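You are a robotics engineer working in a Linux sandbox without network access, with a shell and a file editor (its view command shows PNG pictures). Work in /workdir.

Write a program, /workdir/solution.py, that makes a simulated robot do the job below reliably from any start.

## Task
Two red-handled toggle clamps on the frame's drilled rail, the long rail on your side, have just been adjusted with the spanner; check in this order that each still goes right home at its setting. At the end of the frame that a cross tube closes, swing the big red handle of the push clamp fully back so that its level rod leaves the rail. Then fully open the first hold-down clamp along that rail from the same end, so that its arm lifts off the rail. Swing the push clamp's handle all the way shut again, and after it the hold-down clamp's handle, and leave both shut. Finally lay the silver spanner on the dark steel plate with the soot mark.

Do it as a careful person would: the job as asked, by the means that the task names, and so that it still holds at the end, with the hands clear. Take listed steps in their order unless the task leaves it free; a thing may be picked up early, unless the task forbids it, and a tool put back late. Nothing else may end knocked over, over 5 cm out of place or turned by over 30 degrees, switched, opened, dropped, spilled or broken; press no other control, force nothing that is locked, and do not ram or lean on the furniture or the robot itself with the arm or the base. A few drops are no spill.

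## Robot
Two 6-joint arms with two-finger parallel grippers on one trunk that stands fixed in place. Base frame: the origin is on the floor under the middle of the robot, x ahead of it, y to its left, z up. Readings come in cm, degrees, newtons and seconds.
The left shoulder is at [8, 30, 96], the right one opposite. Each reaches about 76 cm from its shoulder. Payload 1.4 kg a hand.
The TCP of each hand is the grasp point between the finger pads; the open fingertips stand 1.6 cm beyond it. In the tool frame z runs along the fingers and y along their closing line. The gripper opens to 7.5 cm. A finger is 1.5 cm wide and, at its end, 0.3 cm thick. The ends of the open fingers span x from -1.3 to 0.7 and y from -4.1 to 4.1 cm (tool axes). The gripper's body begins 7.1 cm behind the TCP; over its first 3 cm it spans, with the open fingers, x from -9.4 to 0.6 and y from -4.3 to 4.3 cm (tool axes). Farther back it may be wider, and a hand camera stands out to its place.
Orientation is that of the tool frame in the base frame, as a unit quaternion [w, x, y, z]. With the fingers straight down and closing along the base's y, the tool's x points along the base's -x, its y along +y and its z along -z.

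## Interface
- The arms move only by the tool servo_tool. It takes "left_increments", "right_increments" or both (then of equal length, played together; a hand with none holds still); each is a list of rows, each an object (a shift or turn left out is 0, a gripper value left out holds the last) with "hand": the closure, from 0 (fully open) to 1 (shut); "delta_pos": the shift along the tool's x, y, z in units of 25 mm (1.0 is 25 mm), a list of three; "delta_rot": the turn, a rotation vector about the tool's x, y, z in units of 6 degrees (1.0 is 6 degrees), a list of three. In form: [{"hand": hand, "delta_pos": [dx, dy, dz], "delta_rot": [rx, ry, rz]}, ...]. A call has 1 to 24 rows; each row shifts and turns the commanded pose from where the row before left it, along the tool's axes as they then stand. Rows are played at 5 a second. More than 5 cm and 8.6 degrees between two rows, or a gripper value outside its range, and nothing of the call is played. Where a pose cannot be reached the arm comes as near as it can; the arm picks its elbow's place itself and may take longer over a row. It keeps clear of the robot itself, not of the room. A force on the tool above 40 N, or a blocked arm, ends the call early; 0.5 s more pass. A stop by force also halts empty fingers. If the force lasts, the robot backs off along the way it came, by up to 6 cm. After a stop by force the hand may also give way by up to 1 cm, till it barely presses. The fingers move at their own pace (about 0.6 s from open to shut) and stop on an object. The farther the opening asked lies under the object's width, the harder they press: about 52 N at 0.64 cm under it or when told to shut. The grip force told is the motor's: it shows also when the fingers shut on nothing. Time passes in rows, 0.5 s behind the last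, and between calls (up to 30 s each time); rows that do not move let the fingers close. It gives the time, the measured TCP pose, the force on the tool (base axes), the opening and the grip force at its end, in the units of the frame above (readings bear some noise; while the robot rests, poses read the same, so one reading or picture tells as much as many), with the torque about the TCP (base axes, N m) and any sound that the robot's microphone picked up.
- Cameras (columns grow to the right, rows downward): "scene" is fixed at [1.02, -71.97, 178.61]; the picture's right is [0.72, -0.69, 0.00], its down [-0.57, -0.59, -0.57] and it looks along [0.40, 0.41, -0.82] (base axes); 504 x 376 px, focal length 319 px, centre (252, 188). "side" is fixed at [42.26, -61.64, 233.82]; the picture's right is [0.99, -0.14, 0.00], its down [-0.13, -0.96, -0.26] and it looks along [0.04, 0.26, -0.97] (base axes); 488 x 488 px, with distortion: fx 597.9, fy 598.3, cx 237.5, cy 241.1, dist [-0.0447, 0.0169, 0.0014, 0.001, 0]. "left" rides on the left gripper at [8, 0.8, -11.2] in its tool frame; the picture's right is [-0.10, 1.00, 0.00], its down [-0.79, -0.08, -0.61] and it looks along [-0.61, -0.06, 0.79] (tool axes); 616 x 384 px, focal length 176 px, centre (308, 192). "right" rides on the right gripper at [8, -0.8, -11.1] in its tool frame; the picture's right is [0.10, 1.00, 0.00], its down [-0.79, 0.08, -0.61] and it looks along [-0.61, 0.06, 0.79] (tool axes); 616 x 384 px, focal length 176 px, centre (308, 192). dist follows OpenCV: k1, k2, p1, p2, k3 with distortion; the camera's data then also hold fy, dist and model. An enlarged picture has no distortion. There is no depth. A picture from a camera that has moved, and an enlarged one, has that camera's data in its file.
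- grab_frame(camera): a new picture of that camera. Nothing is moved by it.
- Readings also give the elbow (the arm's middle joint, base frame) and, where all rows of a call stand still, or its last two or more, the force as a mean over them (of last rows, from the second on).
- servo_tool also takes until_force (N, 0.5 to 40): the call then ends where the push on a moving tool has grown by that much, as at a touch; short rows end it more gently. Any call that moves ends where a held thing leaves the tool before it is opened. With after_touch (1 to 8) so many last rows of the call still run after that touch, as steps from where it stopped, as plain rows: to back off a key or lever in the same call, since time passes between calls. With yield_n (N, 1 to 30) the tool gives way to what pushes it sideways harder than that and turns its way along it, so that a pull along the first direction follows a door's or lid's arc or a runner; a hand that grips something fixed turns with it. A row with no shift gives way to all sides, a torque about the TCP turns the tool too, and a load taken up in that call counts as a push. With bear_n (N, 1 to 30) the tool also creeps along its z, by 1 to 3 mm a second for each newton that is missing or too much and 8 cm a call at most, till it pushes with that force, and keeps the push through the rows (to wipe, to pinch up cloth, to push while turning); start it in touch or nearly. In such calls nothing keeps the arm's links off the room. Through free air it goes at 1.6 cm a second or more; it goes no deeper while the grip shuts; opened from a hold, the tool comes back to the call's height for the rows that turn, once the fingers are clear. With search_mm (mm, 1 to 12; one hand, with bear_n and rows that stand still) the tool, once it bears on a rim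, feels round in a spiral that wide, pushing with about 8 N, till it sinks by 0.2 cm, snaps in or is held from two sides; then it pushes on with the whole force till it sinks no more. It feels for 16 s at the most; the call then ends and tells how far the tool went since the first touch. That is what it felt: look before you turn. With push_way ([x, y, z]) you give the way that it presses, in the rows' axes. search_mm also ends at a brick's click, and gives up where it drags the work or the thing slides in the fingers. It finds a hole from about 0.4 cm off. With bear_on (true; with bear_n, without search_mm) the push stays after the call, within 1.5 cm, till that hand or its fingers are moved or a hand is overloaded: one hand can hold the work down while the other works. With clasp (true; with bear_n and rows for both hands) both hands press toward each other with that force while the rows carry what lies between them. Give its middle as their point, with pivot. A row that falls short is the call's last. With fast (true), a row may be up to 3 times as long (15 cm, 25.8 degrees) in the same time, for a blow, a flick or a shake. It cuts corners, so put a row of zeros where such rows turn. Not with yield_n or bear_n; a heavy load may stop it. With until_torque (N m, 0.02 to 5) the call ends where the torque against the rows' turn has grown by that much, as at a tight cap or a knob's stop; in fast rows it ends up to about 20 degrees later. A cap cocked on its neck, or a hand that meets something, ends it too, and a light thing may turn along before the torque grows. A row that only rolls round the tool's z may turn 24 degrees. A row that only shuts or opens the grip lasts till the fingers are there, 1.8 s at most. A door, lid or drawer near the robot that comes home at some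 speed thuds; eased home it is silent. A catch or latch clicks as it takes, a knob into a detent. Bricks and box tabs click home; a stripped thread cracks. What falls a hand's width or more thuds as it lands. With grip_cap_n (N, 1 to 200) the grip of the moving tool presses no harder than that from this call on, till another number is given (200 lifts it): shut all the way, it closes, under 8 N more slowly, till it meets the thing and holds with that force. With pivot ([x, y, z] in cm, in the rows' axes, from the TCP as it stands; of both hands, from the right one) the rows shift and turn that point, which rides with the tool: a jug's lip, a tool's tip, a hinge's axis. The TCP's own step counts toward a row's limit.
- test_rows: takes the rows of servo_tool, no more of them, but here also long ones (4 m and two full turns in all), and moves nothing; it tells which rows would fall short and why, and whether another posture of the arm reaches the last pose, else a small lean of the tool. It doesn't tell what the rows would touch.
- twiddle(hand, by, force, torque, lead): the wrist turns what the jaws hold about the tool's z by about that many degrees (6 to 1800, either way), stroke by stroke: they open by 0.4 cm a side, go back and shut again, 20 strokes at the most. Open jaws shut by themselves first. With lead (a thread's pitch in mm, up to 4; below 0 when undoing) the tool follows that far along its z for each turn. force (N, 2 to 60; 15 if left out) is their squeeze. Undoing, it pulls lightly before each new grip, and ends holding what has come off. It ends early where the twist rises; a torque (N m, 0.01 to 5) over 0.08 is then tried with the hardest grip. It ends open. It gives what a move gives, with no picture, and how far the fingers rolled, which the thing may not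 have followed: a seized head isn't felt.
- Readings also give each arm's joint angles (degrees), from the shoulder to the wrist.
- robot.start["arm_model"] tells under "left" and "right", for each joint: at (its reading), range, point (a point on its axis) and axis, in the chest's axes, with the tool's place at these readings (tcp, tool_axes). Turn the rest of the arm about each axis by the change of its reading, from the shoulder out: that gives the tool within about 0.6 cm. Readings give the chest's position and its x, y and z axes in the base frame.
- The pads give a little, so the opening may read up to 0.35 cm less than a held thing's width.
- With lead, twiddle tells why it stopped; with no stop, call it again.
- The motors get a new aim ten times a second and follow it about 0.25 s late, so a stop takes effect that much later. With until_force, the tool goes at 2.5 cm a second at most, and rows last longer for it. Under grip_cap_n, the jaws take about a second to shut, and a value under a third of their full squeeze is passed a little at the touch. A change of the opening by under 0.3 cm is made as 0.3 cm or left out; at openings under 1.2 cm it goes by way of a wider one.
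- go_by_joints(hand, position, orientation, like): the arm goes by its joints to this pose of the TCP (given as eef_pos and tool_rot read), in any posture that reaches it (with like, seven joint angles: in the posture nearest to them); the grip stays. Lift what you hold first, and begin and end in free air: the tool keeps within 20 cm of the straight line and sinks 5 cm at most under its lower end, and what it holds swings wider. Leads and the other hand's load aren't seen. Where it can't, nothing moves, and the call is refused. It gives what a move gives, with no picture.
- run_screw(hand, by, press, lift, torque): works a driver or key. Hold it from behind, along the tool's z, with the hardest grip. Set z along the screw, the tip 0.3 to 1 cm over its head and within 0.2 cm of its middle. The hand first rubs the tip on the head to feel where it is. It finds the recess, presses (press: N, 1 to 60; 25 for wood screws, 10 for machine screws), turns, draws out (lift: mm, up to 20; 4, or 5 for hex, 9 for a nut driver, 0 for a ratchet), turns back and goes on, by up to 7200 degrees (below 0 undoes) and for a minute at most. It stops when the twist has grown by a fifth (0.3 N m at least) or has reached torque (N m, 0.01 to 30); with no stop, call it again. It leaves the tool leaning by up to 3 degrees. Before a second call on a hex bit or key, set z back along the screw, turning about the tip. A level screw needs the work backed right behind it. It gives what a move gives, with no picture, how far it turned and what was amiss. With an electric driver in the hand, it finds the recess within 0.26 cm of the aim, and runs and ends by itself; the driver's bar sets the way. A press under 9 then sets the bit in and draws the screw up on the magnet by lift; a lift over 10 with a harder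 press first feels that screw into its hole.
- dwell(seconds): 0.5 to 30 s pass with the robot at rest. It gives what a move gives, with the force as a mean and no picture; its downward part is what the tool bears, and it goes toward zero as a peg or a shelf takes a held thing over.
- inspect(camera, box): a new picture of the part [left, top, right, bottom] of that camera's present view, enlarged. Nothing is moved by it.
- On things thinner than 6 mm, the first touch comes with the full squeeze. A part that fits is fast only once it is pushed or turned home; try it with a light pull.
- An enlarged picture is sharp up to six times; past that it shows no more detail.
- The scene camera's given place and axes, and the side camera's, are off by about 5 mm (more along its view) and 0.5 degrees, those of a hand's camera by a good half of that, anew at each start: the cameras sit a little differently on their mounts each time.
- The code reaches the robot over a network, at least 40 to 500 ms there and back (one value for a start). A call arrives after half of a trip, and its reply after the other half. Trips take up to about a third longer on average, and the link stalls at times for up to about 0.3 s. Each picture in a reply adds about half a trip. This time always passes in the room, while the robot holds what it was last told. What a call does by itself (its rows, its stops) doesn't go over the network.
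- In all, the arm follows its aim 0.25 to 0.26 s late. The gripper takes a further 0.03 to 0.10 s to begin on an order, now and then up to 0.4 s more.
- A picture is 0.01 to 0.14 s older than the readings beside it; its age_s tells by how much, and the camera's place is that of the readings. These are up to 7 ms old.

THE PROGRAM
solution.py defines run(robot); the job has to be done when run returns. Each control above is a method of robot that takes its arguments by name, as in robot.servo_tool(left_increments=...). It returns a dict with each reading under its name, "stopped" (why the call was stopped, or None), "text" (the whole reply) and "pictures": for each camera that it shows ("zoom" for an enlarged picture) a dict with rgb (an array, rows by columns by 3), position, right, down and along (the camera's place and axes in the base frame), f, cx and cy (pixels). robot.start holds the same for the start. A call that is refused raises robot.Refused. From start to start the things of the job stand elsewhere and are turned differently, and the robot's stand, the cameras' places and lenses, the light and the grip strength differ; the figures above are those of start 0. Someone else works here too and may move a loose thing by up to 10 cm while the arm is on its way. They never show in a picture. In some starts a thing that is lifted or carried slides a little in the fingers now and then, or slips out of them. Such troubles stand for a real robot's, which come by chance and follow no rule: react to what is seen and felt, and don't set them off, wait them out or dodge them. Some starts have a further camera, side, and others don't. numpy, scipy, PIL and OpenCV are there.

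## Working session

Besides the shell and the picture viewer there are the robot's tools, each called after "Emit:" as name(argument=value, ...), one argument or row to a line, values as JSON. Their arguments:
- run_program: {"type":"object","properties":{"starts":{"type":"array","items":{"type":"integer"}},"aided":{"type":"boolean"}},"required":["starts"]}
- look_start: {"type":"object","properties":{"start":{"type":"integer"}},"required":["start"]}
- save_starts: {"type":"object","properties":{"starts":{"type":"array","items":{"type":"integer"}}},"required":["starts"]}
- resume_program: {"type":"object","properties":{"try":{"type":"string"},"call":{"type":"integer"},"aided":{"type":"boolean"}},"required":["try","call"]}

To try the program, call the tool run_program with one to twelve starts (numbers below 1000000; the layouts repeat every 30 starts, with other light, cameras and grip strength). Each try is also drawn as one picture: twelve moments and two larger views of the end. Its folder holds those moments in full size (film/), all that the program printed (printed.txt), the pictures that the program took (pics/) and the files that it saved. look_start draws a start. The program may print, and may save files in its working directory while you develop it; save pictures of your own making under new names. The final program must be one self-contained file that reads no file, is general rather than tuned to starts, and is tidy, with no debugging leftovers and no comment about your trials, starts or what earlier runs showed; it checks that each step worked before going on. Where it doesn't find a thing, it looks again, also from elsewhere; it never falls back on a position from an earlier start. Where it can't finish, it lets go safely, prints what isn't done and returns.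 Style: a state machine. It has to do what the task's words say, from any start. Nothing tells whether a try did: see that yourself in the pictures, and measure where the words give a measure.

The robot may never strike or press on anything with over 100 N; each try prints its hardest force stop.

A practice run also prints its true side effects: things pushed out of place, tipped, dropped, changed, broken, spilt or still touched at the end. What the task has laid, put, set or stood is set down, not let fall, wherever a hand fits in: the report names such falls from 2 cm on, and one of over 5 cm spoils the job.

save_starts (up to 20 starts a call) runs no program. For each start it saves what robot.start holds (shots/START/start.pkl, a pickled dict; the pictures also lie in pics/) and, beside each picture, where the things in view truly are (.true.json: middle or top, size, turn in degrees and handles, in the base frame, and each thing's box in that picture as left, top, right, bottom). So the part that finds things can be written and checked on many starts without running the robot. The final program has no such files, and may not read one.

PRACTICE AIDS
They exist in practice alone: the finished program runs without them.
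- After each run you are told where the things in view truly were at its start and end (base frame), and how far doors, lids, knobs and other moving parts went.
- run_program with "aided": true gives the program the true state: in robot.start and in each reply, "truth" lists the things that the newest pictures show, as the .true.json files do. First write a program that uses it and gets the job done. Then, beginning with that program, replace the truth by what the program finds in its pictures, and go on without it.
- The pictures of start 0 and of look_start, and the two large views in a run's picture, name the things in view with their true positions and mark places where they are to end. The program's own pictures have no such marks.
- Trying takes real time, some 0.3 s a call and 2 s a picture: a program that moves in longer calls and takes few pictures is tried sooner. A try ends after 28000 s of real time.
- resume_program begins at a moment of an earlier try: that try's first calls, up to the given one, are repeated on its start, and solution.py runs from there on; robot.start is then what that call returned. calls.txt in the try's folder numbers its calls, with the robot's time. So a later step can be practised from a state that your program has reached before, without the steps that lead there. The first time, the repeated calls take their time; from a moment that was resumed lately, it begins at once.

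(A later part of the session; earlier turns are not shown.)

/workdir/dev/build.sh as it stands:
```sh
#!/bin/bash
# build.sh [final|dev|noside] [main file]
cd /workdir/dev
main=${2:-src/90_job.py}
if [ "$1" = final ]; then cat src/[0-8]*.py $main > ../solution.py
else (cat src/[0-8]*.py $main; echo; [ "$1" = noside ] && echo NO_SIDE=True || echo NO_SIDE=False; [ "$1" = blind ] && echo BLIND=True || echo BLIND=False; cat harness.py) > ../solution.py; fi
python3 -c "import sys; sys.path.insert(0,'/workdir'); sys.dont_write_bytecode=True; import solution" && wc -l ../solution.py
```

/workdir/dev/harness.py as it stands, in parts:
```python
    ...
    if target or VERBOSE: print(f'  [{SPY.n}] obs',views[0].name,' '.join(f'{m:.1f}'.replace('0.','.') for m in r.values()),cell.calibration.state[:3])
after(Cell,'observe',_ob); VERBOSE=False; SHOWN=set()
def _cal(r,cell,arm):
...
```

Emit:
run_program(
  starts=[1202,1504,2106,3307,4209,5110,6311,7212,8113,9014,12015,15016],
)

```text
start 1202: the program ran to its end; ended at 400 s after 259 calls; force stops 0; side effects: none; picture: runs/026_start1202/film.png
truly, at the start (base frame, cm): near push clamp middle [65.7, -27.6, 95.4], turned to -0.0 degrees (shut 0.0, open 115.0); drilled rail near clamp middle [66.3, 0.4, 96.2], turned to -0.0 degrees (shut 0.0, open 62.0); spanner middle [38.3, -52.0, 76.5], turned -168.0 degrees; wide test plate middle [56.8, -47.6, 76.2], turned 97.0 degrees; far push clamp middle [65.7, 24.8, 95.4], turned to -0.0 degrees (shut 0.0, open 115.0); near push clamp plunger middle [68.4, -27.6, 91.2], slid to 0.04 (shut 0.0, open 3.0); far push clamp plunger middle [68.4, 24.8, 91.2], slid to 0.04 (shut 0.0, open 3.0); drilled rail far clamp middle [66.3, 50.6, 96.2], turned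 to -0.0 degrees (shut 0.0, open 62.0); rubber mallet middle [32.0, -66.0, 78.9], turned 0.0 degrees; degreaser spray trigger middle [13.1, -58.5, 94.0], turned to -0.0 degrees (shut 0.0, open 20.0); drilled steel rail middle [76.6, 45.5, 91.0], turned 0.0 degrees; drilled rail far clamp bar middle [75.4, 50.6, 96.7], turned to 0.0 degrees (shut 0.0, open 90.0); degreaser spray middle [10.0, -58.5, 87.2], turned -180.0 degrees; long flat bar middle [59.0, -66.0, 76.3], turned -3.0 degrees; anti-spatter spray middle [2.0, -49.0, 87.2], turned -160.0 degrees
truly, at the end (base frame, cm): near push clamp middle [65.7, -27.6, 95.4], turned to -0.0 degrees (shut 0.0, open 115.0); drilled rail near clamp middle [66.3, 0.4, 96.2], turned to -0.0 degrees (shut 0.0, open 62.0); spanner middle [57.1, -48.9, 76.8], turned -92.0 degrees; wide test plate middle [56.8, -47.6, 76.2], turned 97.0 degrees; degreaser spray trigger middle [13.1, -58.5, 94.0], turned to -0.0 degrees (shut 0.0, open 20.0); drilled rail far clamp middle [66.3, 50.6, 96.2], turned to -0.0 degrees (shut 0.0, open 62.0); tape measure middle [13.0, -48.0, 79.3], turned 30.0 degrees; near push clamp plunger middle [68.4, -27.6, 91.2], slid to 0.04 (shut 0.0, open 3.0); degreaser spray middle [10.0, -58.5, 87.2], turned -180.0 degrees; far push clamp middle [65.7, 24.8, 95.4], turned to -0.0 degrees (shut 0.0, open 115.0); anti-spatter spray middle [2.0, -49.0, 87.2], turned -160.0 degrees
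truly, parts that move: near push clamp turns from 0 (shut) to 115 (open) degrees: -0 at the start, -0 to 115 on the way, -0 at the end; drilled rail near clamp turns from 0 (shut) to 62 (open) degrees: -0 at the start, -0 to 62 on the way, -0 at the end; far push clamp turns from 0 (shut) to 115 (open) degrees: -0 at the start, -0 to -0 on the way, -0 at the end; near push clamp plunger slides from 0 (shut) to 30 (open) mm: 0.4 at the start, 0.4 to 30 on the way, 0.4 at the end; far push clamp plunger slides from 0 (shut) to 30 (open) mm: 0.4 at the start, 0.4 to 0.4 on the way, 0.4 at the end; drilled rail far clamp turns from 0 (shut) to 62 (open) degrees: -0 at the start, -0 to -0 on the way, -0 at the end; degreaser spray trigger turns from 0 (shut) to 20 (open) degrees: -0 at the start, -0 to -0 on the way, -0 at the end; drilled rail far clamp bar turns from 0 (shut) to 90 (open) degrees: 0 at the start, 0 to 0 on the way, 0 at the end
Both clamps were opened fully and are shut again; the spanner lies on the plate.

start 1504: the program ran to its end; ended at 383 s after 255 calls; force stops 0; side effects: none; picture: runs/026_start1504/film.png
truly, at the start (base frame, cm): near push clamp middle [60.7, -32.6, 95.4], turned to -0.0 degrees (shut 0.0, open 115.0); drilled rail near clamp middle [61.3, -4.6, 96.2], turned to -0.0 degrees (shut 0.0, open 62.0); spanner middle [21.0, -52.7, 76.3], turned -114.0 degrees; wide test plate middle [45.0, -52.0, 76.2], turned 148.0 degrees; near push clamp plunger middle [63.4, -32.6, 91.2], slid to 0.04 (shut 0.0, open 3.0); far push clamp middle [60.7, 19.8, 95.4], turned to -0.0 degrees (shut 0.0, open 115.0); far push clamp plunger middle [63.4, 19.8, 91.2], slid to 0.04 (shut 0.0, open 3.0); drilled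 rail far clamp middle [61.3, 45.6, 96.2], turned to -0.0 degrees (shut 0.0, open 62.0); drilled steel rail middle [71.6, 40.5, 91.0], turned 0.0 degrees; drilled rail far clamp bar middle [70.4, 45.6, 96.7], turned to 0.0 degrees (shut 0.0, open 90.0); drilled rail near clamp bar middle [70.1, -4.6, 96.2], turned to 0.0 degrees (shut 0.0, open 90.0); tape measure middle [8.0, -53.0, 79.3], turned 30.0 degrees; rubber mallet middle [27.0, -71.0, 78.9], turned 0.0 degrees; end tube clamp bar middle [83.0, -30.0, 96.2], turned to 0.0 degrees (shut 0.0, open 90.0); cross tube clamp middle [83.8, 30.8, 96.2], turned to -0.0 degrees (shut 0.0, open 62.0); end tube clamp middle [83.0, -21.2, 96.2], turned to -0.0 degrees (shut 0.0, open 62.0)
truly, at the end (base frame, cm): near push clamp middle [60.7, -32.6, 95.4], turned to -0.0 degrees (shut 0.0, open 115.0); drilled rail near clamp middle [61.3, -4.6, 96.2], turned to -0.0 degrees (shut 0.0, open 62.0); spanner middle [45.6, -52.4, 76.8], turned -40.0 degrees; wide test plate middle [45.0, -52.0, 76.2], turned 148.0 degrees; near push clamp plunger middle [63.4, -32.6, 91.2], slid to 0.04 (shut 0.0, open 3.0); drilled rail far clamp middle [61.3, 45.6, 96.2], turned to -0.0 degrees (shut 0.0, open 62.0); far push clamp middle [60.7, 19.8, 95.4], turned to -0.0 degrees (shut 0.0, open 115.0); anti-spatter spray trigger middle [-0.1, -53.0, 94.0], turned to -0.0 degrees (shut 0.0, open 20.0); drilled rail far clamp bar middle [70.4, 45.6, 96.7], turned to 0.0 degrees (shut 0.0, open 90.0); degreaser spray trigger middle [8.1, -63.5, 94.0], turned to -0.0 degrees (shut 0.0, open 20.0)
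truly, parts that move: near push clamp turns from 0 (shut) to 115 (open) degrees: -0 at the start, -0 to 115 on the way, -0 at the end; drilled rail near clamp turns from 0 (shut) to 62 (open) degrees: -0 at the start, -0 to 62 on the way, -0 at the end; near push clamp plunger slides from 0 (shut) to 30 (open) mm: 0.4 at the start, 0.4 to 30 on the way, 0.4 at the end; far push clamp turns from 0 (shut) to 115 (open) degrees: -0 at the start, -0 to -0 on the way, -0 at the end; far push clamp plunger slides from 0 (shut) to 30 (open) mm: 0.4 at the start, 0.4 to 0.4 on the way, 0.4 at the end; drilled rail far clamp turns from 0 (shut) to 62 (open) degrees: -0 at the start, -0 to -0 on the way, -0 at the end; drilled rail far clamp bar turns from 0 (shut) to 90 (open) degrees: 0 at the start, 0 to 0 on the way, 0 at the end; drilled rail near clamp bar turns from 0 (shut) to 90 (open) degrees: 0 at the start, 0 to 90 on the way, 0 at the end
Both clamps were opened fully and are shut again; the spanner lies on the plate.

start 2106: the program ran to its end; ended at 815 s after 437 calls; force stops 0; side effects: none; picture: runs/026_start2106/film.png
truly, at the start (base frame, cm): near push clamp middle [65.7, -32.6, 95.4], turned to -0.0 degrees (shut 0.0, open 115.0); drilled rail near clamp middle [66.3, -4.6, 96.2], turned to -0.0 degrees (shut 0.0, open 62.0); spanner middle [30.3, -52.8, 76.4], turned 92.0 degrees; wide test plate middle [55.8, -52.8, 76.2], turned -27.0 degrees; far push clamp middle [65.7, 19.8, 95.4], turned to -0.0 degrees (shut 0.0, open 115.0); near push clamp plunger middle [68.4, -32.6, 91.2], slid to 0.04 (shut 0.0, open 3.0); far push clamp plunger middle [68.4, 19.8, 91.2], slid to 0.04 (shut 0.0, open 3.0); drilled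 rail far clamp middle [66.3, 45.6, 96.2], turned to -0.0 degrees (shut 0.0, open 62.0); tape measure middle [13.0, -53.0, 79.3], turned 30.0 degrees; drilled steel rail middle [76.6, 40.5, 91.0], turned 0.0 degrees; drilled rail far clamp bar middle [75.4, 45.6, 96.7], turned to 0.0 degrees (shut 0.0, open 90.0); anti-spatter spray trigger middle [4.9, -53.0, 94.0], turned to -0.0 degrees (shut 0.0, open 20.0); rubber mallet middle [32.0, -71.0, 78.9], turned 0.0 degrees; degreaser spray trigger middle [13.1, -63.5, 94.0], turned to -0.0 degrees (shut 0.0, open 20.0); drilled rail near clamp bar middle [75.1, -4.6, 96.2], turned to 0.0 degrees (shut 0.0, open 90.0)
truly, at the end (base frame, cm): near push clamp middle [65.7, -32.6, 95.4], turned to -0.0 degrees (shut 0.0, open 115.0); drilled rail near clamp middle [66.3, -4.6, 96.2], turned to -0.0 degrees (shut 0.0, open 62.0); spanner middle [56.2, -52.9, 76.8], turned -17.0 degrees; wide test plate middle [55.8, -52.8, 76.2], turned -27.0 degrees; degreaser spray trigger middle [13.1, -63.5, 94.0], turned to -0.0 degrees (shut 0.0, open 20.0); anti-spatter spray trigger middle [4.9, -53.0, 94.0], turned to -0.0 degrees (shut 0.0, open 20.0); degreaser spray middle [10.0, -63.5, 87.2], turned -180.0 degrees; anti-spatter spray middle [2.0, -54.0, 87.2], turned -160.0 degrees; tape measure middle [12.8, -53.0, 79.3], turned 30.0 degrees; drilled rail far clamp middle [66.3, 45.6, 96.2], turned to -0.0 degrees (shut 0.0, open 62.0); shop rag middle [7.2, -77.7, 76.3], its own corners [[0.0, -85.7, 76.3], [14.8, -84.8, 76.3], [14.2, -70.1, 76.6], [-0.5, -70.9, 76.3]], 100% lying open
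truly, parts that move: near push clamp turns from 0 (shut) to 115 (open) degrees: -0 at the start, -0 to 115 on the way, -0 at the end; drilled rail near clamp turns from 0 (shut) to 62 (open) degrees: -0 at the start, -0 to 62 on the way, -0 at the end; far push clamp turns from 0 (shut) to 115 (open) degrees: -0 at the start, -0 to -0 on the way, -0 at the end; near push clamp plunger slides from 0 (shut) to 30 (open) mm: 0.4 at the start, 0.4 to 30 on the way, 0.4 at the end; far push clamp plunger slides from 0 (shut) to 30 (open) mm: 0.4 at the start, 0.4 to 0.4 on the way, 0.4 at the end; drilled rail far clamp turns from 0 (shut) to 62 (open) degrees: -0 at the start, -0 to -0 on the way, -0 at the end; drilled rail far clamp bar turns from 0 (shut) to 90 (open) degrees: 0 at the start, 0 to 0 on the way, 0 at the end; anti-spatter spray trigger turns from 0 (shut) to 20 (open) degrees: -0 at the start, -0 to -0 on the way, -0 at the end
While calibrating the cameras: the right hand's camera does not show the clamps where they should be
While finding the spanner and the plate: the hand cannot bring the spanner to the plate
Both clamps were opened fully and are shut again; the spanner lies on the plate.

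start 3307: the program ran to its end; ended at 407 s after 246 calls; force stops 0; side effects: none; picture: runs/026_start3307/film.png
truly, at the start (base frame, cm): near push clamp middle [55.7, -27.6, 95.4], turned to -0.0 degrees (shut 0.0, open 115.0); drilled rail near clamp middle [56.3, 0.4, 96.2], turned to -0.0 degrees (shut 0.0, open 62.0); spanner middle [31.6, -47.7, 76.3], turned -110.0 degrees; wide test plate middle [59.3, -44.3, 76.2], turned 97.0 degrees; far push clamp middle [55.7, 24.8, 95.4], turned to -0.0 degrees (shut 0.0, open 115.0); near push clamp plunger middle [58.4, -27.6, 91.2], slid to 0.04 (shut 0.0, open 3.0); far push clamp plunger middle [58.4, 24.8, 91.2], slid to 0.04 (shut 0.0, open 3.0); drilled rail far clamp middle [56.3, 50.6, 96.2], turned to -0.0 degrees (shut 0.0, open 62.0); drilled steel rail middle [66.6, 45.5, 91.0], turned 0.0 degrees; drilled rail far clamp bar middle [65.4, 50.6, 96.7], turned to 0.0 degrees (shut 0.0, open 90.0); rubber mallet middle [22.0, -66.0, 78.9], turned 0.0 degrees; long flat bar middle [49.0, -66.0, 76.3], turned -3.0 degrees; plain cross tube middle [78.6, 24.8, 91.0], turned 0.0 degrees; end tube clamp bar middle [78.0, -25.0, 96.2], turned to 0.0 degrees (shut 0.0, open 90.0); drilled rail near clamp bar middle [65.1, 0.4, 96.2], turned to 0.0 degrees (shut 0.0, open 90.0); cross tube clamp bar middle [78.8, 27.0, 96.2], turned to 0.0 degrees (shut 0.0, open 90.0)
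truly, at the end (base frame, cm): near push clamp middle [55.7, -27.6, 95.4], turned to -0.0 degrees (shut 0.0, open 115.0); drilled rail near clamp middle [56.3, 0.4, 96.2], turned to -0.0 degrees (shut 0.0, open 62.0); spanner middle [59.5, -44.5, 76.8], turned -43.0 degrees; wide test plate middle [59.3, -44.3, 76.2], turned 97.0 degrees; drilled rail far clamp middle [56.3, 50.6, 96.2], turned to -0.0 degrees (shut 0.0, open 62.0); near push clamp plunger middle [58.4, -27.6, 91.2], slid to 0.04 (shut 0.0, open 3.0); far push clamp middle [55.7, 24.8, 95.4], turned to -0.0 degrees (shut 0.0, open 115.0); drilled rail far clamp bar middle [65.4, 50.6, 96.7], turned to 0.0 degrees (shut 0.0, open 90.0); far push clamp plunger middle [58.4, 24.8, 91.2], slid to 0.04 (shut 0.0, open 3.0); degreaser spray trigger middle [3.1, -58.5, 94.0], turned to -0.0 degrees (shut 0.0, open 20.0); drilled steel rail middle [66.6, 45.6, 91.0], turned 0.0 degrees; anti-spatter spray trigger middle [-5.1, -48.0, 94.0], turned to -0.0 degrees (shut 0.0, open 20.0)
truly, parts that move: near push clamp turns from 0 (shut) to 115 (open) degrees: -0 at the start, -0 to 115 on the way, -0 at the end; drilled rail near clamp turns from 0 (shut) to 62 (open) degrees: -0 at the start, -0 to 62 on the way, -0 at the end; far push clamp turns from 0 (shut) to 115 (open) degrees: -0 at the start, -0 to -0 on the way, -0 at the end; near push clamp plunger slides from 0 (shut) to 30 (open) mm: 0.4 at the start, 0.4 to 30 on the way, 0.4 at the end; far push clamp plunger slides from 0 (shut) to 30 (open) mm: 0.4 at the start, 0.4 to 0.4 on the way, 0.4 at the end; drilled rail far clamp turns from 0 (shut) to 62 (open) degrees: -0 at the start, -0 to -0 on the way, -0 at the end; drilled rail far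 clamp bar turns from 0 (shut) to 90 (open) degrees: 0 at the start, 0 to 0 on the way, 0 at the end; end tube clamp bar turns from 0 (shut) to 90 (open) degrees: 0 at the start, 0 to 0 on the way, 0 at the end
Both clamps were opened fully and are shut again; the spanner lies on the plate.

start 4209: the program ran to its end; ended at 430 s after 245 calls; force stops 0; side effects: none; picture: runs/026_start4209/film.png
truly, at the start (base frame, cm): near push clamp middle [65.7, -27.6, 95.4], turned to -0.0 degrees (shut 0.0, open 115.0); drilled rail near clamp middle [66.3, 0.4, 96.2], turned to -0.0 degrees (shut 0.0, open 62.0); spanner middle [30.2, -46.5, 76.5], turned 43.0 degrees; wide test plate middle [65.3, -50.4, 76.2], turned -44.0 degrees; far push clamp middle [65.7, 24.8, 95.4], turned to -0.0 degrees (shut 0.0, open 115.0); near push clamp plunger middle [68.4, -27.6, 91.2], slid to 0.04 (shut 0.0, open 3.0); far push clamp plunger middle [68.4, 24.8, 91.2], slid to 0.04 (shut 0.0, open 3.0); tape measure middle [13.0, -48.0, 79.3], turned 30.0 degrees; drilled rail far clamp middle [66.3, 50.6, 96.2], turned to -0.0 degrees (shut 0.0, open 62.0); rubber mallet middle [32.0, -66.0, 78.9], turned 0.0 degrees; degreaser spray trigger middle [13.1, -58.5, 94.0], turned to -0.0 degrees (shut 0.0, open 20.0); anti-spatter spray trigger middle [4.9, -48.0, 94.0], turned to -0.0 degrees (shut 0.0, open 20.0); drilled steel rail middle [76.6, 45.5, 91.0], turned 0.0 degrees; degreaser spray middle [10.0, -58.5, 87.2], turned -180.0 degrees; drilled rail far clamp bar middle [75.4, 50.6, 96.7], turned to 0.0 degrees (shut 0.0, open 90.0); long flat bar middle [59.0, -66.0, 76.3], turned -3.0 degrees
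truly, at the end (base frame, cm): near push clamp middle [65.7, -27.6, 95.4], turned to -0.0 degrees (shut 0.0, open 115.0); drilled rail near clamp middle [66.3, 0.4, 96.2], turned to -0.0 degrees (shut 0.0, open 62.0); spanner middle [66.2, -51.0, 76.8], turned -32.0 degrees; wide test plate middle [65.3, -50.4, 76.2], turned -44.0 degrees; degreaser spray trigger middle [13.1, -58.5, 94.0], turned to -0.0 degrees (shut 0.0, open 20.0); anti-spatter spray trigger middle [4.9, -48.0, 94.0], turned to -0.0 degrees (shut 0.0, open 20.0); tape measure middle [13.0, -48.0, 79.3], turned 30.0 degrees; degreaser spray middle [10.0, -58.5, 87.2], turned -180.0 degrees; anti-spatter spray middle [2.0, -49.0, 87.2], turned -160.0 degrees; drilled rail far clamp middle [66.3, 50.6, 96.2], turned to -0.0 degrees (shut 0.0, open 62.0); rubber mallet middle [32.0, -66.0, 78.9], turned 0.0 degrees
truly, parts that move: near push clamp turns from 0 (shut) to 115 (open) degrees: -0 at the start, -0 to 115 on the way, -0 at the end; drilled rail near clamp turns from 0 (shut) to 62 (open) degrees: -0 at the start, -0 to 62 on the way, -0 at the end; far push clamp turns from 0 (shut) to 115 (open) degrees: -0 at the start, -0 to -0 on the way, -0 at the end; near push clamp plunger slides from 0 (shut) to 30 (open) mm: 0.4 at the start, 0.4 to 30 on the way, 0.4 at the end; far push clamp plunger slides from 0 (shut) to 30 (open) mm: 0.4 at the start, 0.4 to 0.4 on the way, 0.4 at the end; drilled rail far clamp turns from 0 (shut) to 62 (open) degrees: -0 at the start, -0 to -0 on the way, -0 at the end; degreaser spray trigger turns from 0 (shut) to 20 (open) degrees: -0 at the start, -0 to -0 on the way, -0 at the end; anti-spatter spray trigger turns from 0 (shut) to 20 (open) degrees: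 -0 at the start, -0 to -0 on the way, -0 at the end
Both clamps were opened fully and are shut again; the spanner lies on the plate.

start 5110: the program ran to its end; ended at 414 s after 260 calls; force stops 0; side effects: none; picture: runs/026_start5110/film.png
truly, at the start (base frame, cm): near push clamp middle [65.7, -32.6, 95.4], turned to -0.0 degrees (shut 0.0, open 115.0); drilled rail near clamp middle [66.3, -4.6, 96.2], turned to -0.0 degrees (shut 0.0, open 62.0); spanner middle [30.8, -53.0, 76.4], turned 89.0 degrees; wide test plate middle [49.5, -55.4, 76.2], turned -85.0 degrees; far push clamp middle [65.7, 19.8, 95.4], turned to -0.0 degrees (shut 0.0, open 115.0); near push clamp plunger middle [68.4, -32.6, 91.2], slid to 0.04 (shut 0.0, open 3.0); far push clamp plunger middle [68.4, 19.8, 91.2], slid to 0.04 (shut 0.0, open 3.0); drilled rail far clamp middle [66.3, 45.6, 96.2], turned to -0.0 degrees (shut 0.0, open 62.0); tape measure middle [13.0, -53.0, 79.3], turned 30.0 degrees; drilled steel rail middle [76.6, 40.5, 91.0], turned 0.0 degrees; drilled rail far clamp bar middle [75.4, 45.6, 96.7], turned to 0.0 degrees (shut 0.0, open 90.0); anti-spatter spray trigger middle [4.9, -53.0, 94.0], turned to -0.0 degrees (shut 0.0, open 20.0); rubber mallet middle [32.0, -71.0, 78.9], turned 0.0 degrees; degreaser spray trigger middle [13.1, -63.5, 94.0], turned to -0.0 degrees (shut 0.0, open 20.0); drilled rail near clamp bar middle [75.1, -4.6, 96.2], turned to 0.0 degrees (shut 0.0, open 90.0)
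truly, at the end (base frame, cm): near push clamp middle [65.7, -32.6, 95.4], turned to -0.0 degrees (shut 0.0, open 115.0); drilled rail near clamp middle [66.3, -4.6, 96.2], turned to -0.0 degrees (shut 0.0, open 62.0); spanner middle [49.8, -55.2, 76.7], turned 104.0 degrees; wide test plate middle [49.5, -55.4, 76.2], turned -85.0 degrees; degreaser spray trigger middle [13.1, -63.5, 94.0], turned to -0.0 degrees (shut 0.0, open 20.0); anti-spatter spray trigger middle [4.9, -53.0, 94.0], turned to -0.0 degrees (shut 0.0, open 20.0); degreaser spray middle [10.0, -63.5, 87.2], turned -180.0 degrees; tape measure middle [13.0, -53.0, 79.3], turned 30.0 degrees; anti-spatter spray middle [2.0, -54.0, 87.2], turned -160.0 degrees; drilled rail far clamp middle [66.3, 45.6, 96.2], turned to -0.0 degrees (shut 0.0, open 62.0); rubber mallet middle [32.0, -71.0, 78.9], turned 0.0 degrees
truly, parts that move: near push clamp turns from 0 (shut) to 115 (open) degrees: -0 at the start, -0 to 115 on the way, -0 at the end; drilled rail near clamp turns from 0 (shut) to 62 (open) degrees: -0 at the start, -0 to 62 on the way, -0 at the end; far push clamp turns from 0 (shut) to 115 (open) degrees: -0 at the start, -0 to -0 on the way, -0 at the end; near push clamp plunger slides from 0 (shut) to 30 (open) mm: 0.4 at the start, 0.4 to 30 on the way, 0.4 at the end; far push clamp plunger slides from 0 (shut) to 30 (open) mm: 0.4 at the start, 0.4 to 0.4 on the way, 0.4 at the end; drilled rail far clamp turns from 0 (shut) to 62 (open) degrees: -0 at the start, -0 to -0 on the way, -0 at the end; drilled rail far clamp bar turns from 0 (shut) to 90 (open) degrees: 0 at the start, 0 to 0 on the way, 0 at the end; anti-spatter spray trigger turns from 0 (shut) to 20 (open) degrees: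 -0 at the start, -0 to -0 on the way, -0 at the end
Both clamps were opened fully and are shut again; the spanner lies on the plate.

start 6311: the program ran to its end; ended at 432 s after 256 calls; force stops 0; side effects: none; picture: runs/026_start6311/film.png
truly, at the start (base frame, cm): near push clamp middle [55.7, -32.6, 95.4], turned to -0.0 degrees (shut 0.0, open 115.0); drilled rail near clamp middle [56.3, -4.6, 96.2], turned to -0.0 degrees (shut 0.0, open 62.0); spanner middle [18.2, -52.5, 76.5], turned -138.0 degrees; wide test plate middle [56.4, -59.8, 76.2], turned 7.0 degrees; rubber mallet middle [22.0, -71.0, 78.9], turned 0.0 degrees; far push clamp middle [55.7, 19.8, 95.4], turned to -0.0 degrees (shut 0.0, open 115.0); tape measure middle [3.0, -53.0, 79.3], turned 30.0 degrees; degreaser spray middle [0.0, -63.5, 87.2], turned -180.0 degrees; far push clamp plunger middle [58.4, 19.8, 91.2], slid to 0.04 (shut 0.0, open 3.0); paint marker middle [23.0, -81.0, 76.9], turned 10.0 degrees; drilled rail far clamp middle [56.3, 45.6, 96.2], turned to -0.0 degrees (shut 0.0, open 62.0); square tube stub middle [36.5, -82.0, 80.0], turned 12.0 degrees; drilled steel rail middle [66.6, 40.5, 91.0], turned 0.0 degrees; anti-spatter spray middle [-8.0, -54.0, 87.2], turned -160.0 degrees; shop rag middle [-2.8, -77.7, 76.3], its own corners [[-10.0, -85.7, 76.3], [4.8, -84.8, 76.3], [4.2, -70.1, 76.6], [-10.5, -70.9, 76.3]], 100% lying open; drilled rail far clamp bar middle [65.4, 45.6, 96.7], turned to 0.0 degrees (shut 0.0, open 90.0)
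truly, at the end (base frame, cm): near push clamp middle [55.7, -32.6, 95.4], turned to -0.0 degrees (shut 0.0, open 115.0); drilled rail near clamp middle [56.3, -4.6, 96.2], turned to -0.0 degrees (shut 0.0, open 62.0); spanner middle [56.0, -60.0, 76.7], turned -14.0 degrees; wide test plate middle [56.4, -59.9, 76.2], turned 7.0 degrees; drilled rail far clamp middle [56.3, 45.6, 96.2], turned to -0.0 degrees (shut 0.0, open 62.0); near push clamp plunger middle [58.4, -32.6, 91.2], slid to 0.04 (shut 0.0, open 3.0); drilled rail far clamp bar middle [65.4, 45.6, 96.7], turned to 0.0 degrees (shut 0.0, open 90.0); far push clamp middle [55.7, 19.8, 95.4], turned to -0.0 degrees (shut 0.0, open 115.0); drilled steel rail middle [66.6, 40.6, 91.0], turned 0.0 degrees; far push clamp plunger middle [58.4, 19.8, 91.2], slid to 0.04 (shut 0.0, open 3.0); drilled rail near clamp bar middle [65.1, -4.6, 96.2], turned to 0.0 degrees (shut 0.0, open 90.0)
truly, parts that move: near push clamp turns from 0 (shut) to 115 (open) degrees: -0 at the start, -0 to 115 on the way, -0 at the end; drilled rail near clamp turns from 0 (shut) to 62 (open) degrees: -0 at the start, -0 to 62 on the way, -0 at the end; far push clamp turns from 0 (shut) to 115 (open) degrees: -0 at the start, -0 to -0 on the way, -0 at the end; far push clamp plunger slides from 0 (shut) to 30 (open) mm: 0.4 at the start, 0.4 to 0.4 on the way, 0.4 at the end; drilled rail far clamp turns from 0 (shut) to 62 (open) degrees: -0 at the start, -0 to -0 on the way, -0 at the end; drilled rail far clamp bar turns from 0 (shut) to 90 (open) degrees: 0 at the start, 0 to 0 on the way, 0 at the end; cross tube clamp turns from 0 (shut) to 62 (open) degrees: -0 at the start, -0 to -0 on the way, -0 at the end; cross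 tube clamp bar turns from 0 (shut) to 90 (open) degrees: 0 at the start, 0 to 0 on the way, 0 at the end
Both clamps were opened fully and are shut again; the spanner lies on the plate.

start 7212: the program ran to its end; ended at 378 s after 246 calls; force stops 0; side effects: none; picture: runs/026_start7212/film.png
truly, at the start (base frame, cm): near push clamp middle [60.7, -27.6, 95.4], turned to -0.0 degrees (shut 0.0, open 115.0); drilled rail near clamp middle [61.3, 0.4, 96.2], turned to -0.0 degrees (shut 0.0, open 62.0); spanner middle [30.8, -54.4, 76.5], turned -166.0 degrees; wide test plate middle [61.0, -41.4, 76.2], turned -111.0 degrees; far push clamp middle [60.7, 24.8, 95.4], turned to -0.0 degrees (shut 0.0, open 115.0); near push clamp plunger middle [63.4, -27.6, 91.2], slid to 0.04 (shut 0.0, open 3.0); far push clamp plunger middle [63.4, 24.8, 91.2], slid to 0.04 (shut 0.0, open 3.0); drilled rail far clamp middle [61.3, 50.6, 96.2], turned to -0.0 degrees (shut 0.0, open 62.0); drilled steel rail middle [71.6, 45.5, 91.0], turned 0.0 degrees; tape measure middle [8.0, -48.0, 79.3], turned 30.0 degrees; rubber mallet middle [27.0, -66.0, 78.9], turned 0.0 degrees; drilled rail far clamp bar middle [70.4, 50.6, 96.7], turned to 0.0 degrees (shut 0.0, open 90.0); long flat bar middle [54.0, -66.0, 76.3], turned -3.0 degrees; degreaser spray trigger middle [8.1, -58.5, 94.0], turned to -0.0 degrees (shut 0.0, open 20.0); drilled rail near clamp bar middle [70.1, 0.4, 96.2], turned to 0.0 degrees (shut 0.0, open 90.0); anti-spatter spray trigger middle [-0.1, -48.0, 94.0], turned to -0.0 degrees (shut 0.0, open 20.0)
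truly, at the end (base frame, cm): near push clamp middle [60.7, -27.6, 95.4], turned to -0.0 degrees (shut 0.0, open 115.0); drilled rail near clamp middle [61.3, 0.4, 96.2], turned to -0.0 degrees (shut 0.0, open 62.0); spanner middle [60.7, -41.4, 76.9], turned -131.0 degrees; wide test plate middle [60.9, -41.3, 76.2], turned -111.0 degrees; drilled rail far clamp middle [61.3, 50.6, 96.2], turned to -0.0 degrees (shut 0.0, open 62.0); near push clamp plunger middle [63.4, -27.6, 91.2], slid to 0.04 (shut 0.0, open 3.0); far push clamp middle [60.7, 24.8, 95.4], turned to -0.0 degrees (shut 0.0, open 115.0); anti-spatter spray trigger middle [-0.1, -48.0, 94.0], turned to -0.0 degrees (shut 0.0, open 20.0); degreaser spray trigger middle [8.1, -58.5, 94.0], turned to -0.0 degrees (shut 0.0, open 20.0)
truly, parts that move: near push clamp turns from 0 (shut) to 115 (open) degrees: -0 at the start, -0 to 115 on the way, -0 at the end; drilled rail near clamp turns from 0 (shut) to 62 (open) degrees: -0 at the start, -0 to 62 on the way, -0 at the end; far push clamp turns from 0 (shut) to 115 (open) degrees: -0 at the start, -0 to -0 on the way, -0 at the end; near push clamp plunger slides from 0 (shut) to 30 (open) mm: 0.4 at the start, 0.4 to 30 on the way, 0.4 at the end; far push clamp plunger slides from 0 (shut) to 30 (open) mm: 0.4 at the start, 0.4 to 0.4 on the way, 0.4 at the end; drilled rail far clamp turns from 0 (shut) to 62 (open) degrees: -0 at the start, -0 to -0 on the way, -0 at the end; drilled rail far clamp bar turns from 0 (shut) to 90 (open) degrees: 0 at the start, 0 to 0 on the way, 0 at the end; degreaser spray trigger turns from 0 (shut) to 20 (open) degrees: -0 at the start, -0 to -0 on the way, -0 at the end
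Both clamps were opened fully and are shut again; the spanner lies on the plate.

start 8113: the program ran to its end; ended at 475 s after 252 calls; force stops 0; side effects: none; picture: runs/026_start8113/film.png
truly, at the start (base frame, cm): near push clamp middle [60.7, -27.6, 95.4], turned to -0.0 degrees (shut 0.0, open 115.0); drilled rail near clamp middle [61.3, 0.4, 96.2], turned to -0.0 degrees (shut 0.0, open 62.0); spanner middle [28.3, -44.0, 76.5], turned -15.0 degrees; wide test plate middle [55.9, -54.8, 76.2], turned 167.0 degrees; far push clamp middle [60.7, 24.8, 95.4], turned to -0.0 degrees (shut 0.0, open 115.0); near push clamp plunger middle [63.4, -27.6, 91.2], slid to 0.04 (shut 0.0, open 3.0); far push clamp plunger middle [63.4, 24.8, 91.2], slid to 0.04 (shut 0.0, open 3.0); drilled rail far clamp middle [61.3, 50.6, 96.2], turned to -0.0 degrees (shut 0.0, open 62.0); drilled steel rail middle [71.6, 45.5, 91.0], turned 0.0 degrees; rubber mallet middle [27.0, -66.0, 78.9], turned 0.0 degrees; tape measure middle [8.0, -48.0, 79.3], turned 30.0 degrees; drilled rail far clamp bar middle [70.4, 50.6, 96.7], turned to 0.0 degrees (shut 0.0, open 90.0); long flat bar middle [54.0, -66.0, 76.3], turned -3.0 degrees; degreaser spray trigger middle [8.1, -58.5, 94.0], turned to -0.0 degrees (shut 0.0, open 20.0); drilled rail near clamp bar middle [70.1, 0.4, 96.2], turned to 0.0 degrees (shut 0.0, open 90.0); anti-spatter spray trigger middle [-0.1, -48.0, 94.0], turned to -0.0 degrees (shut 0.0, open 20.0)
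truly, at the end (base frame, cm): near push clamp middle [60.7, -27.6, 95.4], turned to -0.0 degrees (shut 0.0, open 115.0); drilled rail near clamp middle [61.3, 0.4, 96.2], turned to -0.0 degrees (shut 0.0, open 62.0); spanner middle [55.7, -54.6, 76.8], turned 89.0 degrees; wide test plate middle [55.8, -54.8, 76.2], turned 167.0 degrees; drilled rail far clamp middle [61.3, 50.6, 96.2], turned to -0.0 degrees (shut 0.0, open 62.0); degreaser spray trigger middle [8.1, -58.5, 94.0], turned to -0.0 degrees (shut 0.0, open 20.0); near push clamp plunger middle [63.4, -27.6, 91.2], slid to 0.04 (shut 0.0, open 3.0); anti-spatter spray trigger middle [-0.1, -48.0, 94.0], turned to -0.0 degrees (shut 0.0, open 20.0); far push clamp middle [60.7, 24.8, 95.4], turned to -0.0 degrees (shut 0.0, open 115.0); tape measure middle [8.0, -48.0, 79.3], turned 30.0 degrees
truly, parts that move: near push clamp turns from 0 (shut) to 115 (open) degrees: -0 at the start, -0 to 115 on the way, -0 at the end; drilled rail near clamp turns from 0 (shut) to 62 (open) degrees: -0 at the start, -0 to 62 on the way, -0 at the end; far push clamp turns from 0 (shut) to 115 (open) degrees: -0 at the start, -0 to -0 on the way, -0 at the end; near push clamp plunger slides from 0 (shut) to 30 (open) mm: 0.4 at the start, 0.4 to 30 on the way, 0.4 at the end; far push clamp plunger slides from 0 (shut) to 30 (open) mm: 0.4 at the start, 0.4 to 0.4 on the way, 0.4 at the end; drilled rail far clamp turns from 0 (shut) to 62 (open) degrees: -0 at the start, -0 to -0 on the way, -0 at the end; drilled rail far clamp bar turns from 0 (shut) to 90 (open) degrees: 0 at the start, 0 to 0 on the way, 0 at the end; degreaser spray trigger turns from 0 (shut) to 20 (open) degrees: -0 at the start, -0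 to -0 on the way, -0 at the end
Both clamps were opened fully and are shut again; the spanner lies on the plate.

start 9014: the program ran to its end; ended at 451 s after 262 calls; force stops 2, the hardest at 40 N; side effects: none; picture: runs/026_start9014/film.png
truly, at the start (base frame, cm): near push clamp middle [60.7, -27.6, 95.4], turned to -0.0 degrees (shut 0.0, open 115.0); drilled rail near clamp middle [61.3, 0.4, 96.2], turned to -0.0 degrees (shut 0.0, open 62.0); spanner middle [24.7, -47.7, 76.5], turned 37.0 degrees; wide test plate middle [63.8, -42.9, 76.2], turned 28.0 degrees; far push clamp middle [60.7, 24.8, 95.4], turned to -0.0 degrees (shut 0.0, open 115.0); near push clamp plunger middle [63.4, -27.6, 91.2], slid to 0.04 (shut 0.0, open 3.0); far push clamp plunger middle [63.4, 24.8, 91.2], slid to 0.04 (shut 0.0, open 3.0); drilled rail far clamp middle [61.3, 50.6, 96.2], turned to -0.0 degrees (shut 0.0, open 62.0); drilled steel rail middle [71.6, 45.5, 91.0], turned 0.0 degrees; rubber mallet middle [27.0, -66.0, 78.9], turned 0.0 degrees; tape measure middle [8.0, -48.0, 79.3], turned 30.0 degrees; drilled rail far clamp bar middle [70.4, 50.6, 96.7], turned to 0.0 degrees (shut 0.0, open 90.0); long flat bar middle [54.0, -66.0, 76.3], turned -3.0 degrees; degreaser spray trigger middle [8.1, -58.5, 94.0], turned to -0.0 degrees (shut 0.0, open 20.0); drilled rail near clamp bar middle [70.1, 0.4, 96.2], turned to 0.0 degrees (shut 0.0, open 90.0); plain cross tube middle [83.6, 24.8, 91.0], turned 0.0 degrees
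truly, at the end (base frame, cm): near push clamp middle [60.7, -27.6, 95.4], turned to -0.0 degrees (shut 0.0, open 115.0); drilled rail near clamp middle [61.3, 0.4, 96.2], turned to -0.0 degrees (shut 0.0, open 62.0); spanner middle [62.3, -42.6, 76.7], turned 143.0 degrees; wide test plate middle [63.8, -42.9, 76.2], turned 28.0 degrees; near push clamp plunger middle [63.4, -27.6, 91.2], slid to 0.04 (shut 0.0, open 3.0); drilled rail far clamp middle [61.3, 50.6, 96.2], turned to -0.0 degrees (shut 0.0, open 62.0); far push clamp middle [60.7, 24.8, 95.4], turned to -0.0 degrees (shut 0.0, open 115.0); degreaser spray trigger middle [8.1, -58.5, 94.0], turned to -0.0 degrees (shut 0.0, open 20.0)
truly, parts that move: near push clamp turns from 0 (shut) to 115 (open) degrees: -0 at the start, -0 to 115 on the way, -0 at the end; drilled rail near clamp turns from 0 (shut) to 62 (open) degrees: -0 at the start, -0 to 62 on the way, -0 at the end; far push clamp turns from 0 (shut) to 115 (open) degrees: -0 at the start, -0 to -0 on the way, -0 at the end; near push clamp plunger slides from 0 (shut) to 30 (open) mm: 0.4 at the start, 0.4 to 30 on the way, 0.4 at the end; far push clamp plunger slides from 0 (shut) to 30 (open) mm: 0.4 at the start, 0.4 to 0.4 on the way, 0.4 at the end; drilled rail far clamp turns from 0 (shut) to 62 (open) degrees: -0 at the start, -0 to -0 on the way, -0 at the end; drilled rail far clamp bar turns from 0 (shut) to 90 (open) degrees: 0 at the start, 0 to 0 on the way, 0 at the end; degreaser spray trigger turns from 0 (shut) to 20 (open) degrees: -0 at the start, -0 to -0 on the way, -0 at the end
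Both clamps were opened fully and are shut again; the spanner lies on the plate.

start 12015: the program ran to its end; ended at 447 s after 246 calls; force stops 0; side effects: none; picture: runs/026_start12015/film.png
truly, at the start (base frame, cm): near push clamp middle [60.7, -27.6, 95.4], turned to -0.0 degrees (shut 0.0, open 115.0); drilled rail near clamp middle [61.3, 0.4, 96.2], turned to -0.0 degrees (shut 0.0, open 62.0); spanner middle [26.8, -45.3, 76.5], turned -151.0 degrees; wide test plate middle [62.5, -54.9, 76.2], turned -159.0 degrees; far push clamp middle [60.7, 24.8, 95.4], turned to -0.0 degrees (shut 0.0, open 115.0); near push clamp plunger middle [63.4, -27.6, 91.2], slid to 0.04 (shut 0.0, open 3.0); far push clamp plunger middle [63.4, 24.8, 91.2], slid to 0.04 (shut 0.0, open 3.0); drilled rail far clamp middle [61.3, 50.6, 96.2], turned to -0.0 degrees (shut 0.0, open 62.0); drilled steel rail middle [71.6, 45.5, 91.0], turned 0.0 degrees; rubber mallet middle [27.0, -66.0, 78.9], turned 0.0 degrees; tape measure middle [8.0, -48.0, 79.3], turned 30.0 degrees; drilled rail far clamp bar middle [70.4, 50.6, 96.7], turned to 0.0 degrees (shut 0.0, open 90.0); long flat bar middle [54.0, -66.0, 76.3], turned -3.0 degrees; degreaser spray trigger middle [8.1, -58.5, 94.0], turned to -0.0 degrees (shut 0.0, open 20.0); drilled rail near clamp bar middle [70.1, 0.4, 96.2], turned to 0.0 degrees (shut 0.0, open 90.0); anti-spatter spray trigger middle [-0.1, -48.0, 94.0], turned to -0.0 degrees (shut 0.0, open 20.0)
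truly, at the end (base frame, cm): near push clamp middle [60.7, -27.6, 95.4], turned to -0.0 degrees (shut 0.0, open 115.0); drilled rail near clamp middle [61.3, 0.4, 96.2], turned to -0.0 degrees (shut 0.0, open 62.0); spanner middle [61.9, -55.6, 76.8], turned 171.0 degrees; wide test plate middle [62.5, -54.9, 76.2], turned -159.0 degrees; degreaser spray trigger middle [8.1, -58.5, 94.0], turned to -0.0 degrees (shut 0.0, open 20.0); anti-spatter spray trigger middle [-0.1, -48.0, 94.0], turned to -0.0 degrees (shut 0.0, open 20.0); drilled rail far clamp middle [61.3, 50.6, 96.2], turned to -0.0 degrees (shut 0.0, open 62.0); degreaser spray middle [5.0, -58.5, 87.2], turned -180.0 degrees; tape measure middle [8.0, -48.0, 79.3], turned 30.0 degrees; rubber mallet middle [27.0, -66.0, 78.9], turned 0.0 degrees; far push clamp middle [60.7, 24.8, 95.4], turned to -0.0 degrees (shut 0.0, open 115.0); anti-spatter spray middle [-3.0, -49.0, 87.2], turned -160.0 degrees
truly, parts that move: near push clamp turns from 0 (shut) to 115 (open) degrees: -0 at the start, -0 to 115 on the way, -0 at the end; drilled rail near clamp turns from 0 (shut) to 62 (open) degrees: -0 at the start, -0 to 62 on the way, -0 at the end; far push clamp turns from 0 (shut) to 115 (open) degrees: -0 at the start, -0 to -0 on the way, -0 at the end; near push clamp plunger slides from 0 (shut) to 30 (open) mm: 0.4 at the start, 0.4 to 30 on the way, 0.4 at the end; far push clamp plunger slides from 0 (shut) to 30 (open) mm: 0.4 at the start, 0.4 to 0.4 on the way, 0.4 at the end; drilled rail far clamp turns from 0 (shut) to 62 (open) degrees: -0 at the start, -0 to -0 on the way, -0 at the end; drilled rail far clamp bar turns from 0 (shut) to 90 (open) degrees: 0 at the start, 0 to 0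 on the way, 0 at the end; degreaser spray trigger turns from 0 (shut) to 20 (open) degrees: -0 at the start, -0 to -0 on the way, -0 at the end
Both clamps were opened fully and are shut again; the spanner lies on the plate.

start 15016: the program ran to its end; ended at 368 s after 246 calls; force stops 0; side effects: none; picture: runs/026_start15016/film.png
truly, at the start (base frame, cm): near push clamp middle [60.7, -32.6, 95.4], turned to -0.0 degrees (shut 0.0, open 115.0); drilled rail near clamp middle [61.3, -4.6, 96.2], turned to -0.0 degrees (shut 0.0, open 62.0); spanner middle [28.9, -54.8, 76.5], turned -54.0 degrees; wide test plate middle [63.6, -48.3, 76.2], turned -160.0 degrees; near push clamp plunger middle [63.4, -32.6, 91.2], slid to 0.04 (shut 0.0, open 3.0); far push clamp middle [60.7, 19.8, 95.4], turned to -0.0 degrees (shut 0.0, open 115.0); far push clamp plunger middle [63.4, 19.8, 91.2], slid to 0.04 (shut 0.0, open 3.0); drilled rail far clamp middle [61.3, 45.6, 96.2], turned to -0.0 degrees (shut 0.0, open 62.0); drilled steel rail middle [71.6, 40.5, 91.0], turned 0.0 degrees; drilled rail far clamp bar middle [70.4, 45.6, 96.7], turned to 0.0 degrees (shut 0.0, open 90.0); tape measure middle [8.0, -53.0, 79.3], turned 30.0 degrees; drilled rail near clamp bar middle [70.1, -4.6, 96.2], turned to 0.0 degrees (shut 0.0, open 90.0); rubber mallet middle [27.0, -71.0, 78.9], turned 0.0 degrees; end tube clamp bar middle [83.0, -30.0, 96.2], turned to 0.0 degrees (shut 0.0, open 90.0); cross tube clamp middle [83.8, 30.8, 96.2], turned to -0.0 degrees (shut 0.0, open 62.0); end tube clamp middle [83.0, -21.2, 96.2], turned to -0.0 degrees (shut 0.0, open 62.0)
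truly, at the end (base frame, cm): near push clamp middle [60.7, -32.6, 95.4], turned to -0.0 degrees (shut 0.0, open 115.0); drilled rail near clamp middle [61.3, -4.6, 96.2], turned to -0.0 degrees (shut 0.0, open 62.0); spanner middle [63.1, -48.8, 76.7], turned 1.0 degrees; wide test plate middle [63.6, -48.3, 76.2], turned -159.0 degrees; anti-spatter spray trigger middle [-0.1, -53.0, 94.0], turned to -0.0 degrees (shut 0.0, open 20.0); degreaser spray middle [5.0, -63.5, 87.2], turned -180.0 degrees; anti-spatter spray middle [-3.0, -54.0, 87.2], turned -160.0 degrees; tape measure middle [8.0, -53.0, 79.3], turned 30.0 degrees; drilled rail far clamp middle [61.3, 45.6, 96.2], turned to -0.0 degrees (shut 0.0, open 62.0); far push clamp middle [60.7, 19.8, 95.4], turned to -0.0 degrees (shut 0.0, open 115.0); shop rag middle [2.2, -77.7, 76.3], its own corners [[-5.0, -85.7, 76.3], [9.8, -84.8, 76.3], [9.2, -70.1, 76.6], [-5.5, -70.9, 76.3]], 100% lying open; drilled rail far clamp bar middle [70.4, 45.6, 96.7], turned to 0.0 degrees (shut 0.0, open 90.0); rubber mallet middle [27.0, -71.0, 78.9], turned 0.0 degrees
truly, parts that move: near push clamp turns from 0 (shut) to 115 (open) degrees: -0 at the start, -0 to 115 on the way, -0 at the end; drilled rail near clamp turns from 0 (shut) to 62 (open) degrees: -0 at the start, -0 to 62 on the way, -0 at the end; near push clamp plunger slides from 0 (shut) to 30 (open) mm: 0.4 at the start, 0.4 to 30 on the way, 0.4 at the end; far push clamp turns from 0 (shut) to 115 (open) degrees: -0 at the start, -0 to -0 on the way, -0 at the end; far push clamp plunger slides from 0 (shut) to 30 (open) mm: 0.4 at the start, 0.4 to 0.4 on the way, 0.4 at the end; drilled rail far clamp turns from 0 (shut) to 62 (open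) degrees: -0 at the start, -0 to -0 on the way, -0 at the end; drilled rail far clamp bar turns from 0 (shut) to 90 (open) degrees: 0 at the start, 0 to 0 on the way, 0 at the end; drilled rail near clamp bar turns from 0 (shut) to 90 (open) degrees: 0 at the start, 0 to 90 on the way, 0 at the end
Both clamps were opened fully and are shut again; the spanner lies on the plate.
```

```bash
cd /workdir/runs; head -3 026_start9014/calls.txt | cut -c1-200; grep -n -i -B1 -A1 "force" 026_start9014/calls.txt | cut -c1-220 | head -20; echo; grep -c -i "block" 026_*/calls.txt; grep -i "stop" 026_start2106/calls.txt | cut -c1-200 | head
```

```text
1 0.2 s inspect
2 0.6 s inspect
3 2.8 s servo_tool

026_start12015/calls.txt:0
026_start1202/calls.txt:0
026_start15016/calls.txt:0
026_start1504/calls.txt:0
026_start2106/calls.txt:0
026_start3307/calls.txt:0
026_start4209/calls.txt:0
026_start5110/calls.txt:0
026_start6311/calls.txt:0
026_start7212/calls.txt:0
026_start8113/calls.txt:0
026_start9014/calls.txt:0
```

View /workdir/runs/026_start2106/film.png

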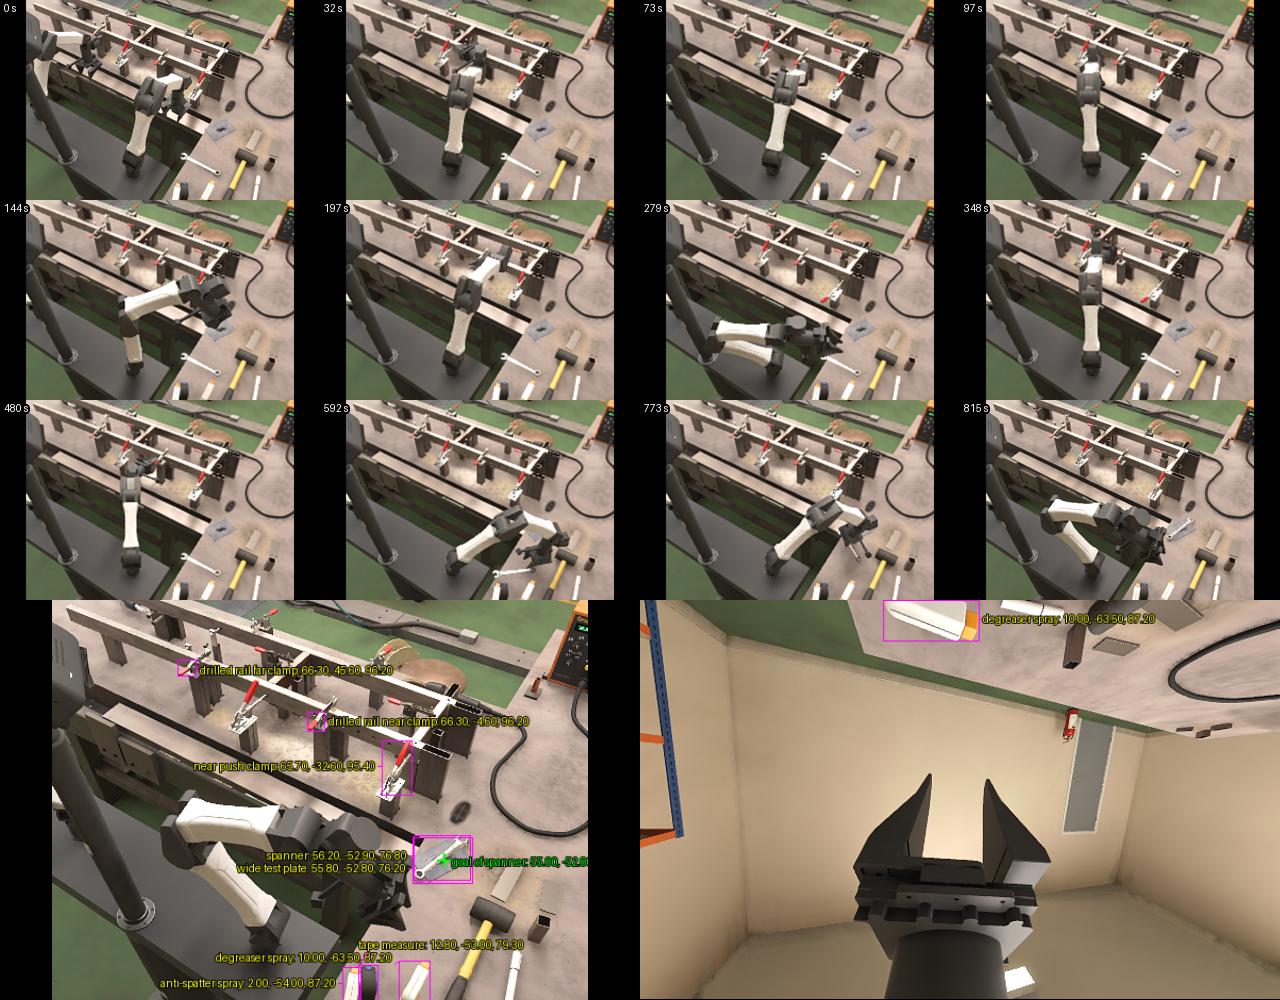

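```bash
cd /workdir/dev; cp ../solution.py final_026.py; ./build.sh dev; sed -i 's/VERBOSE=False/VERBOSE=True/' ../solution.py
```

```text
1502 ../solution.py
```

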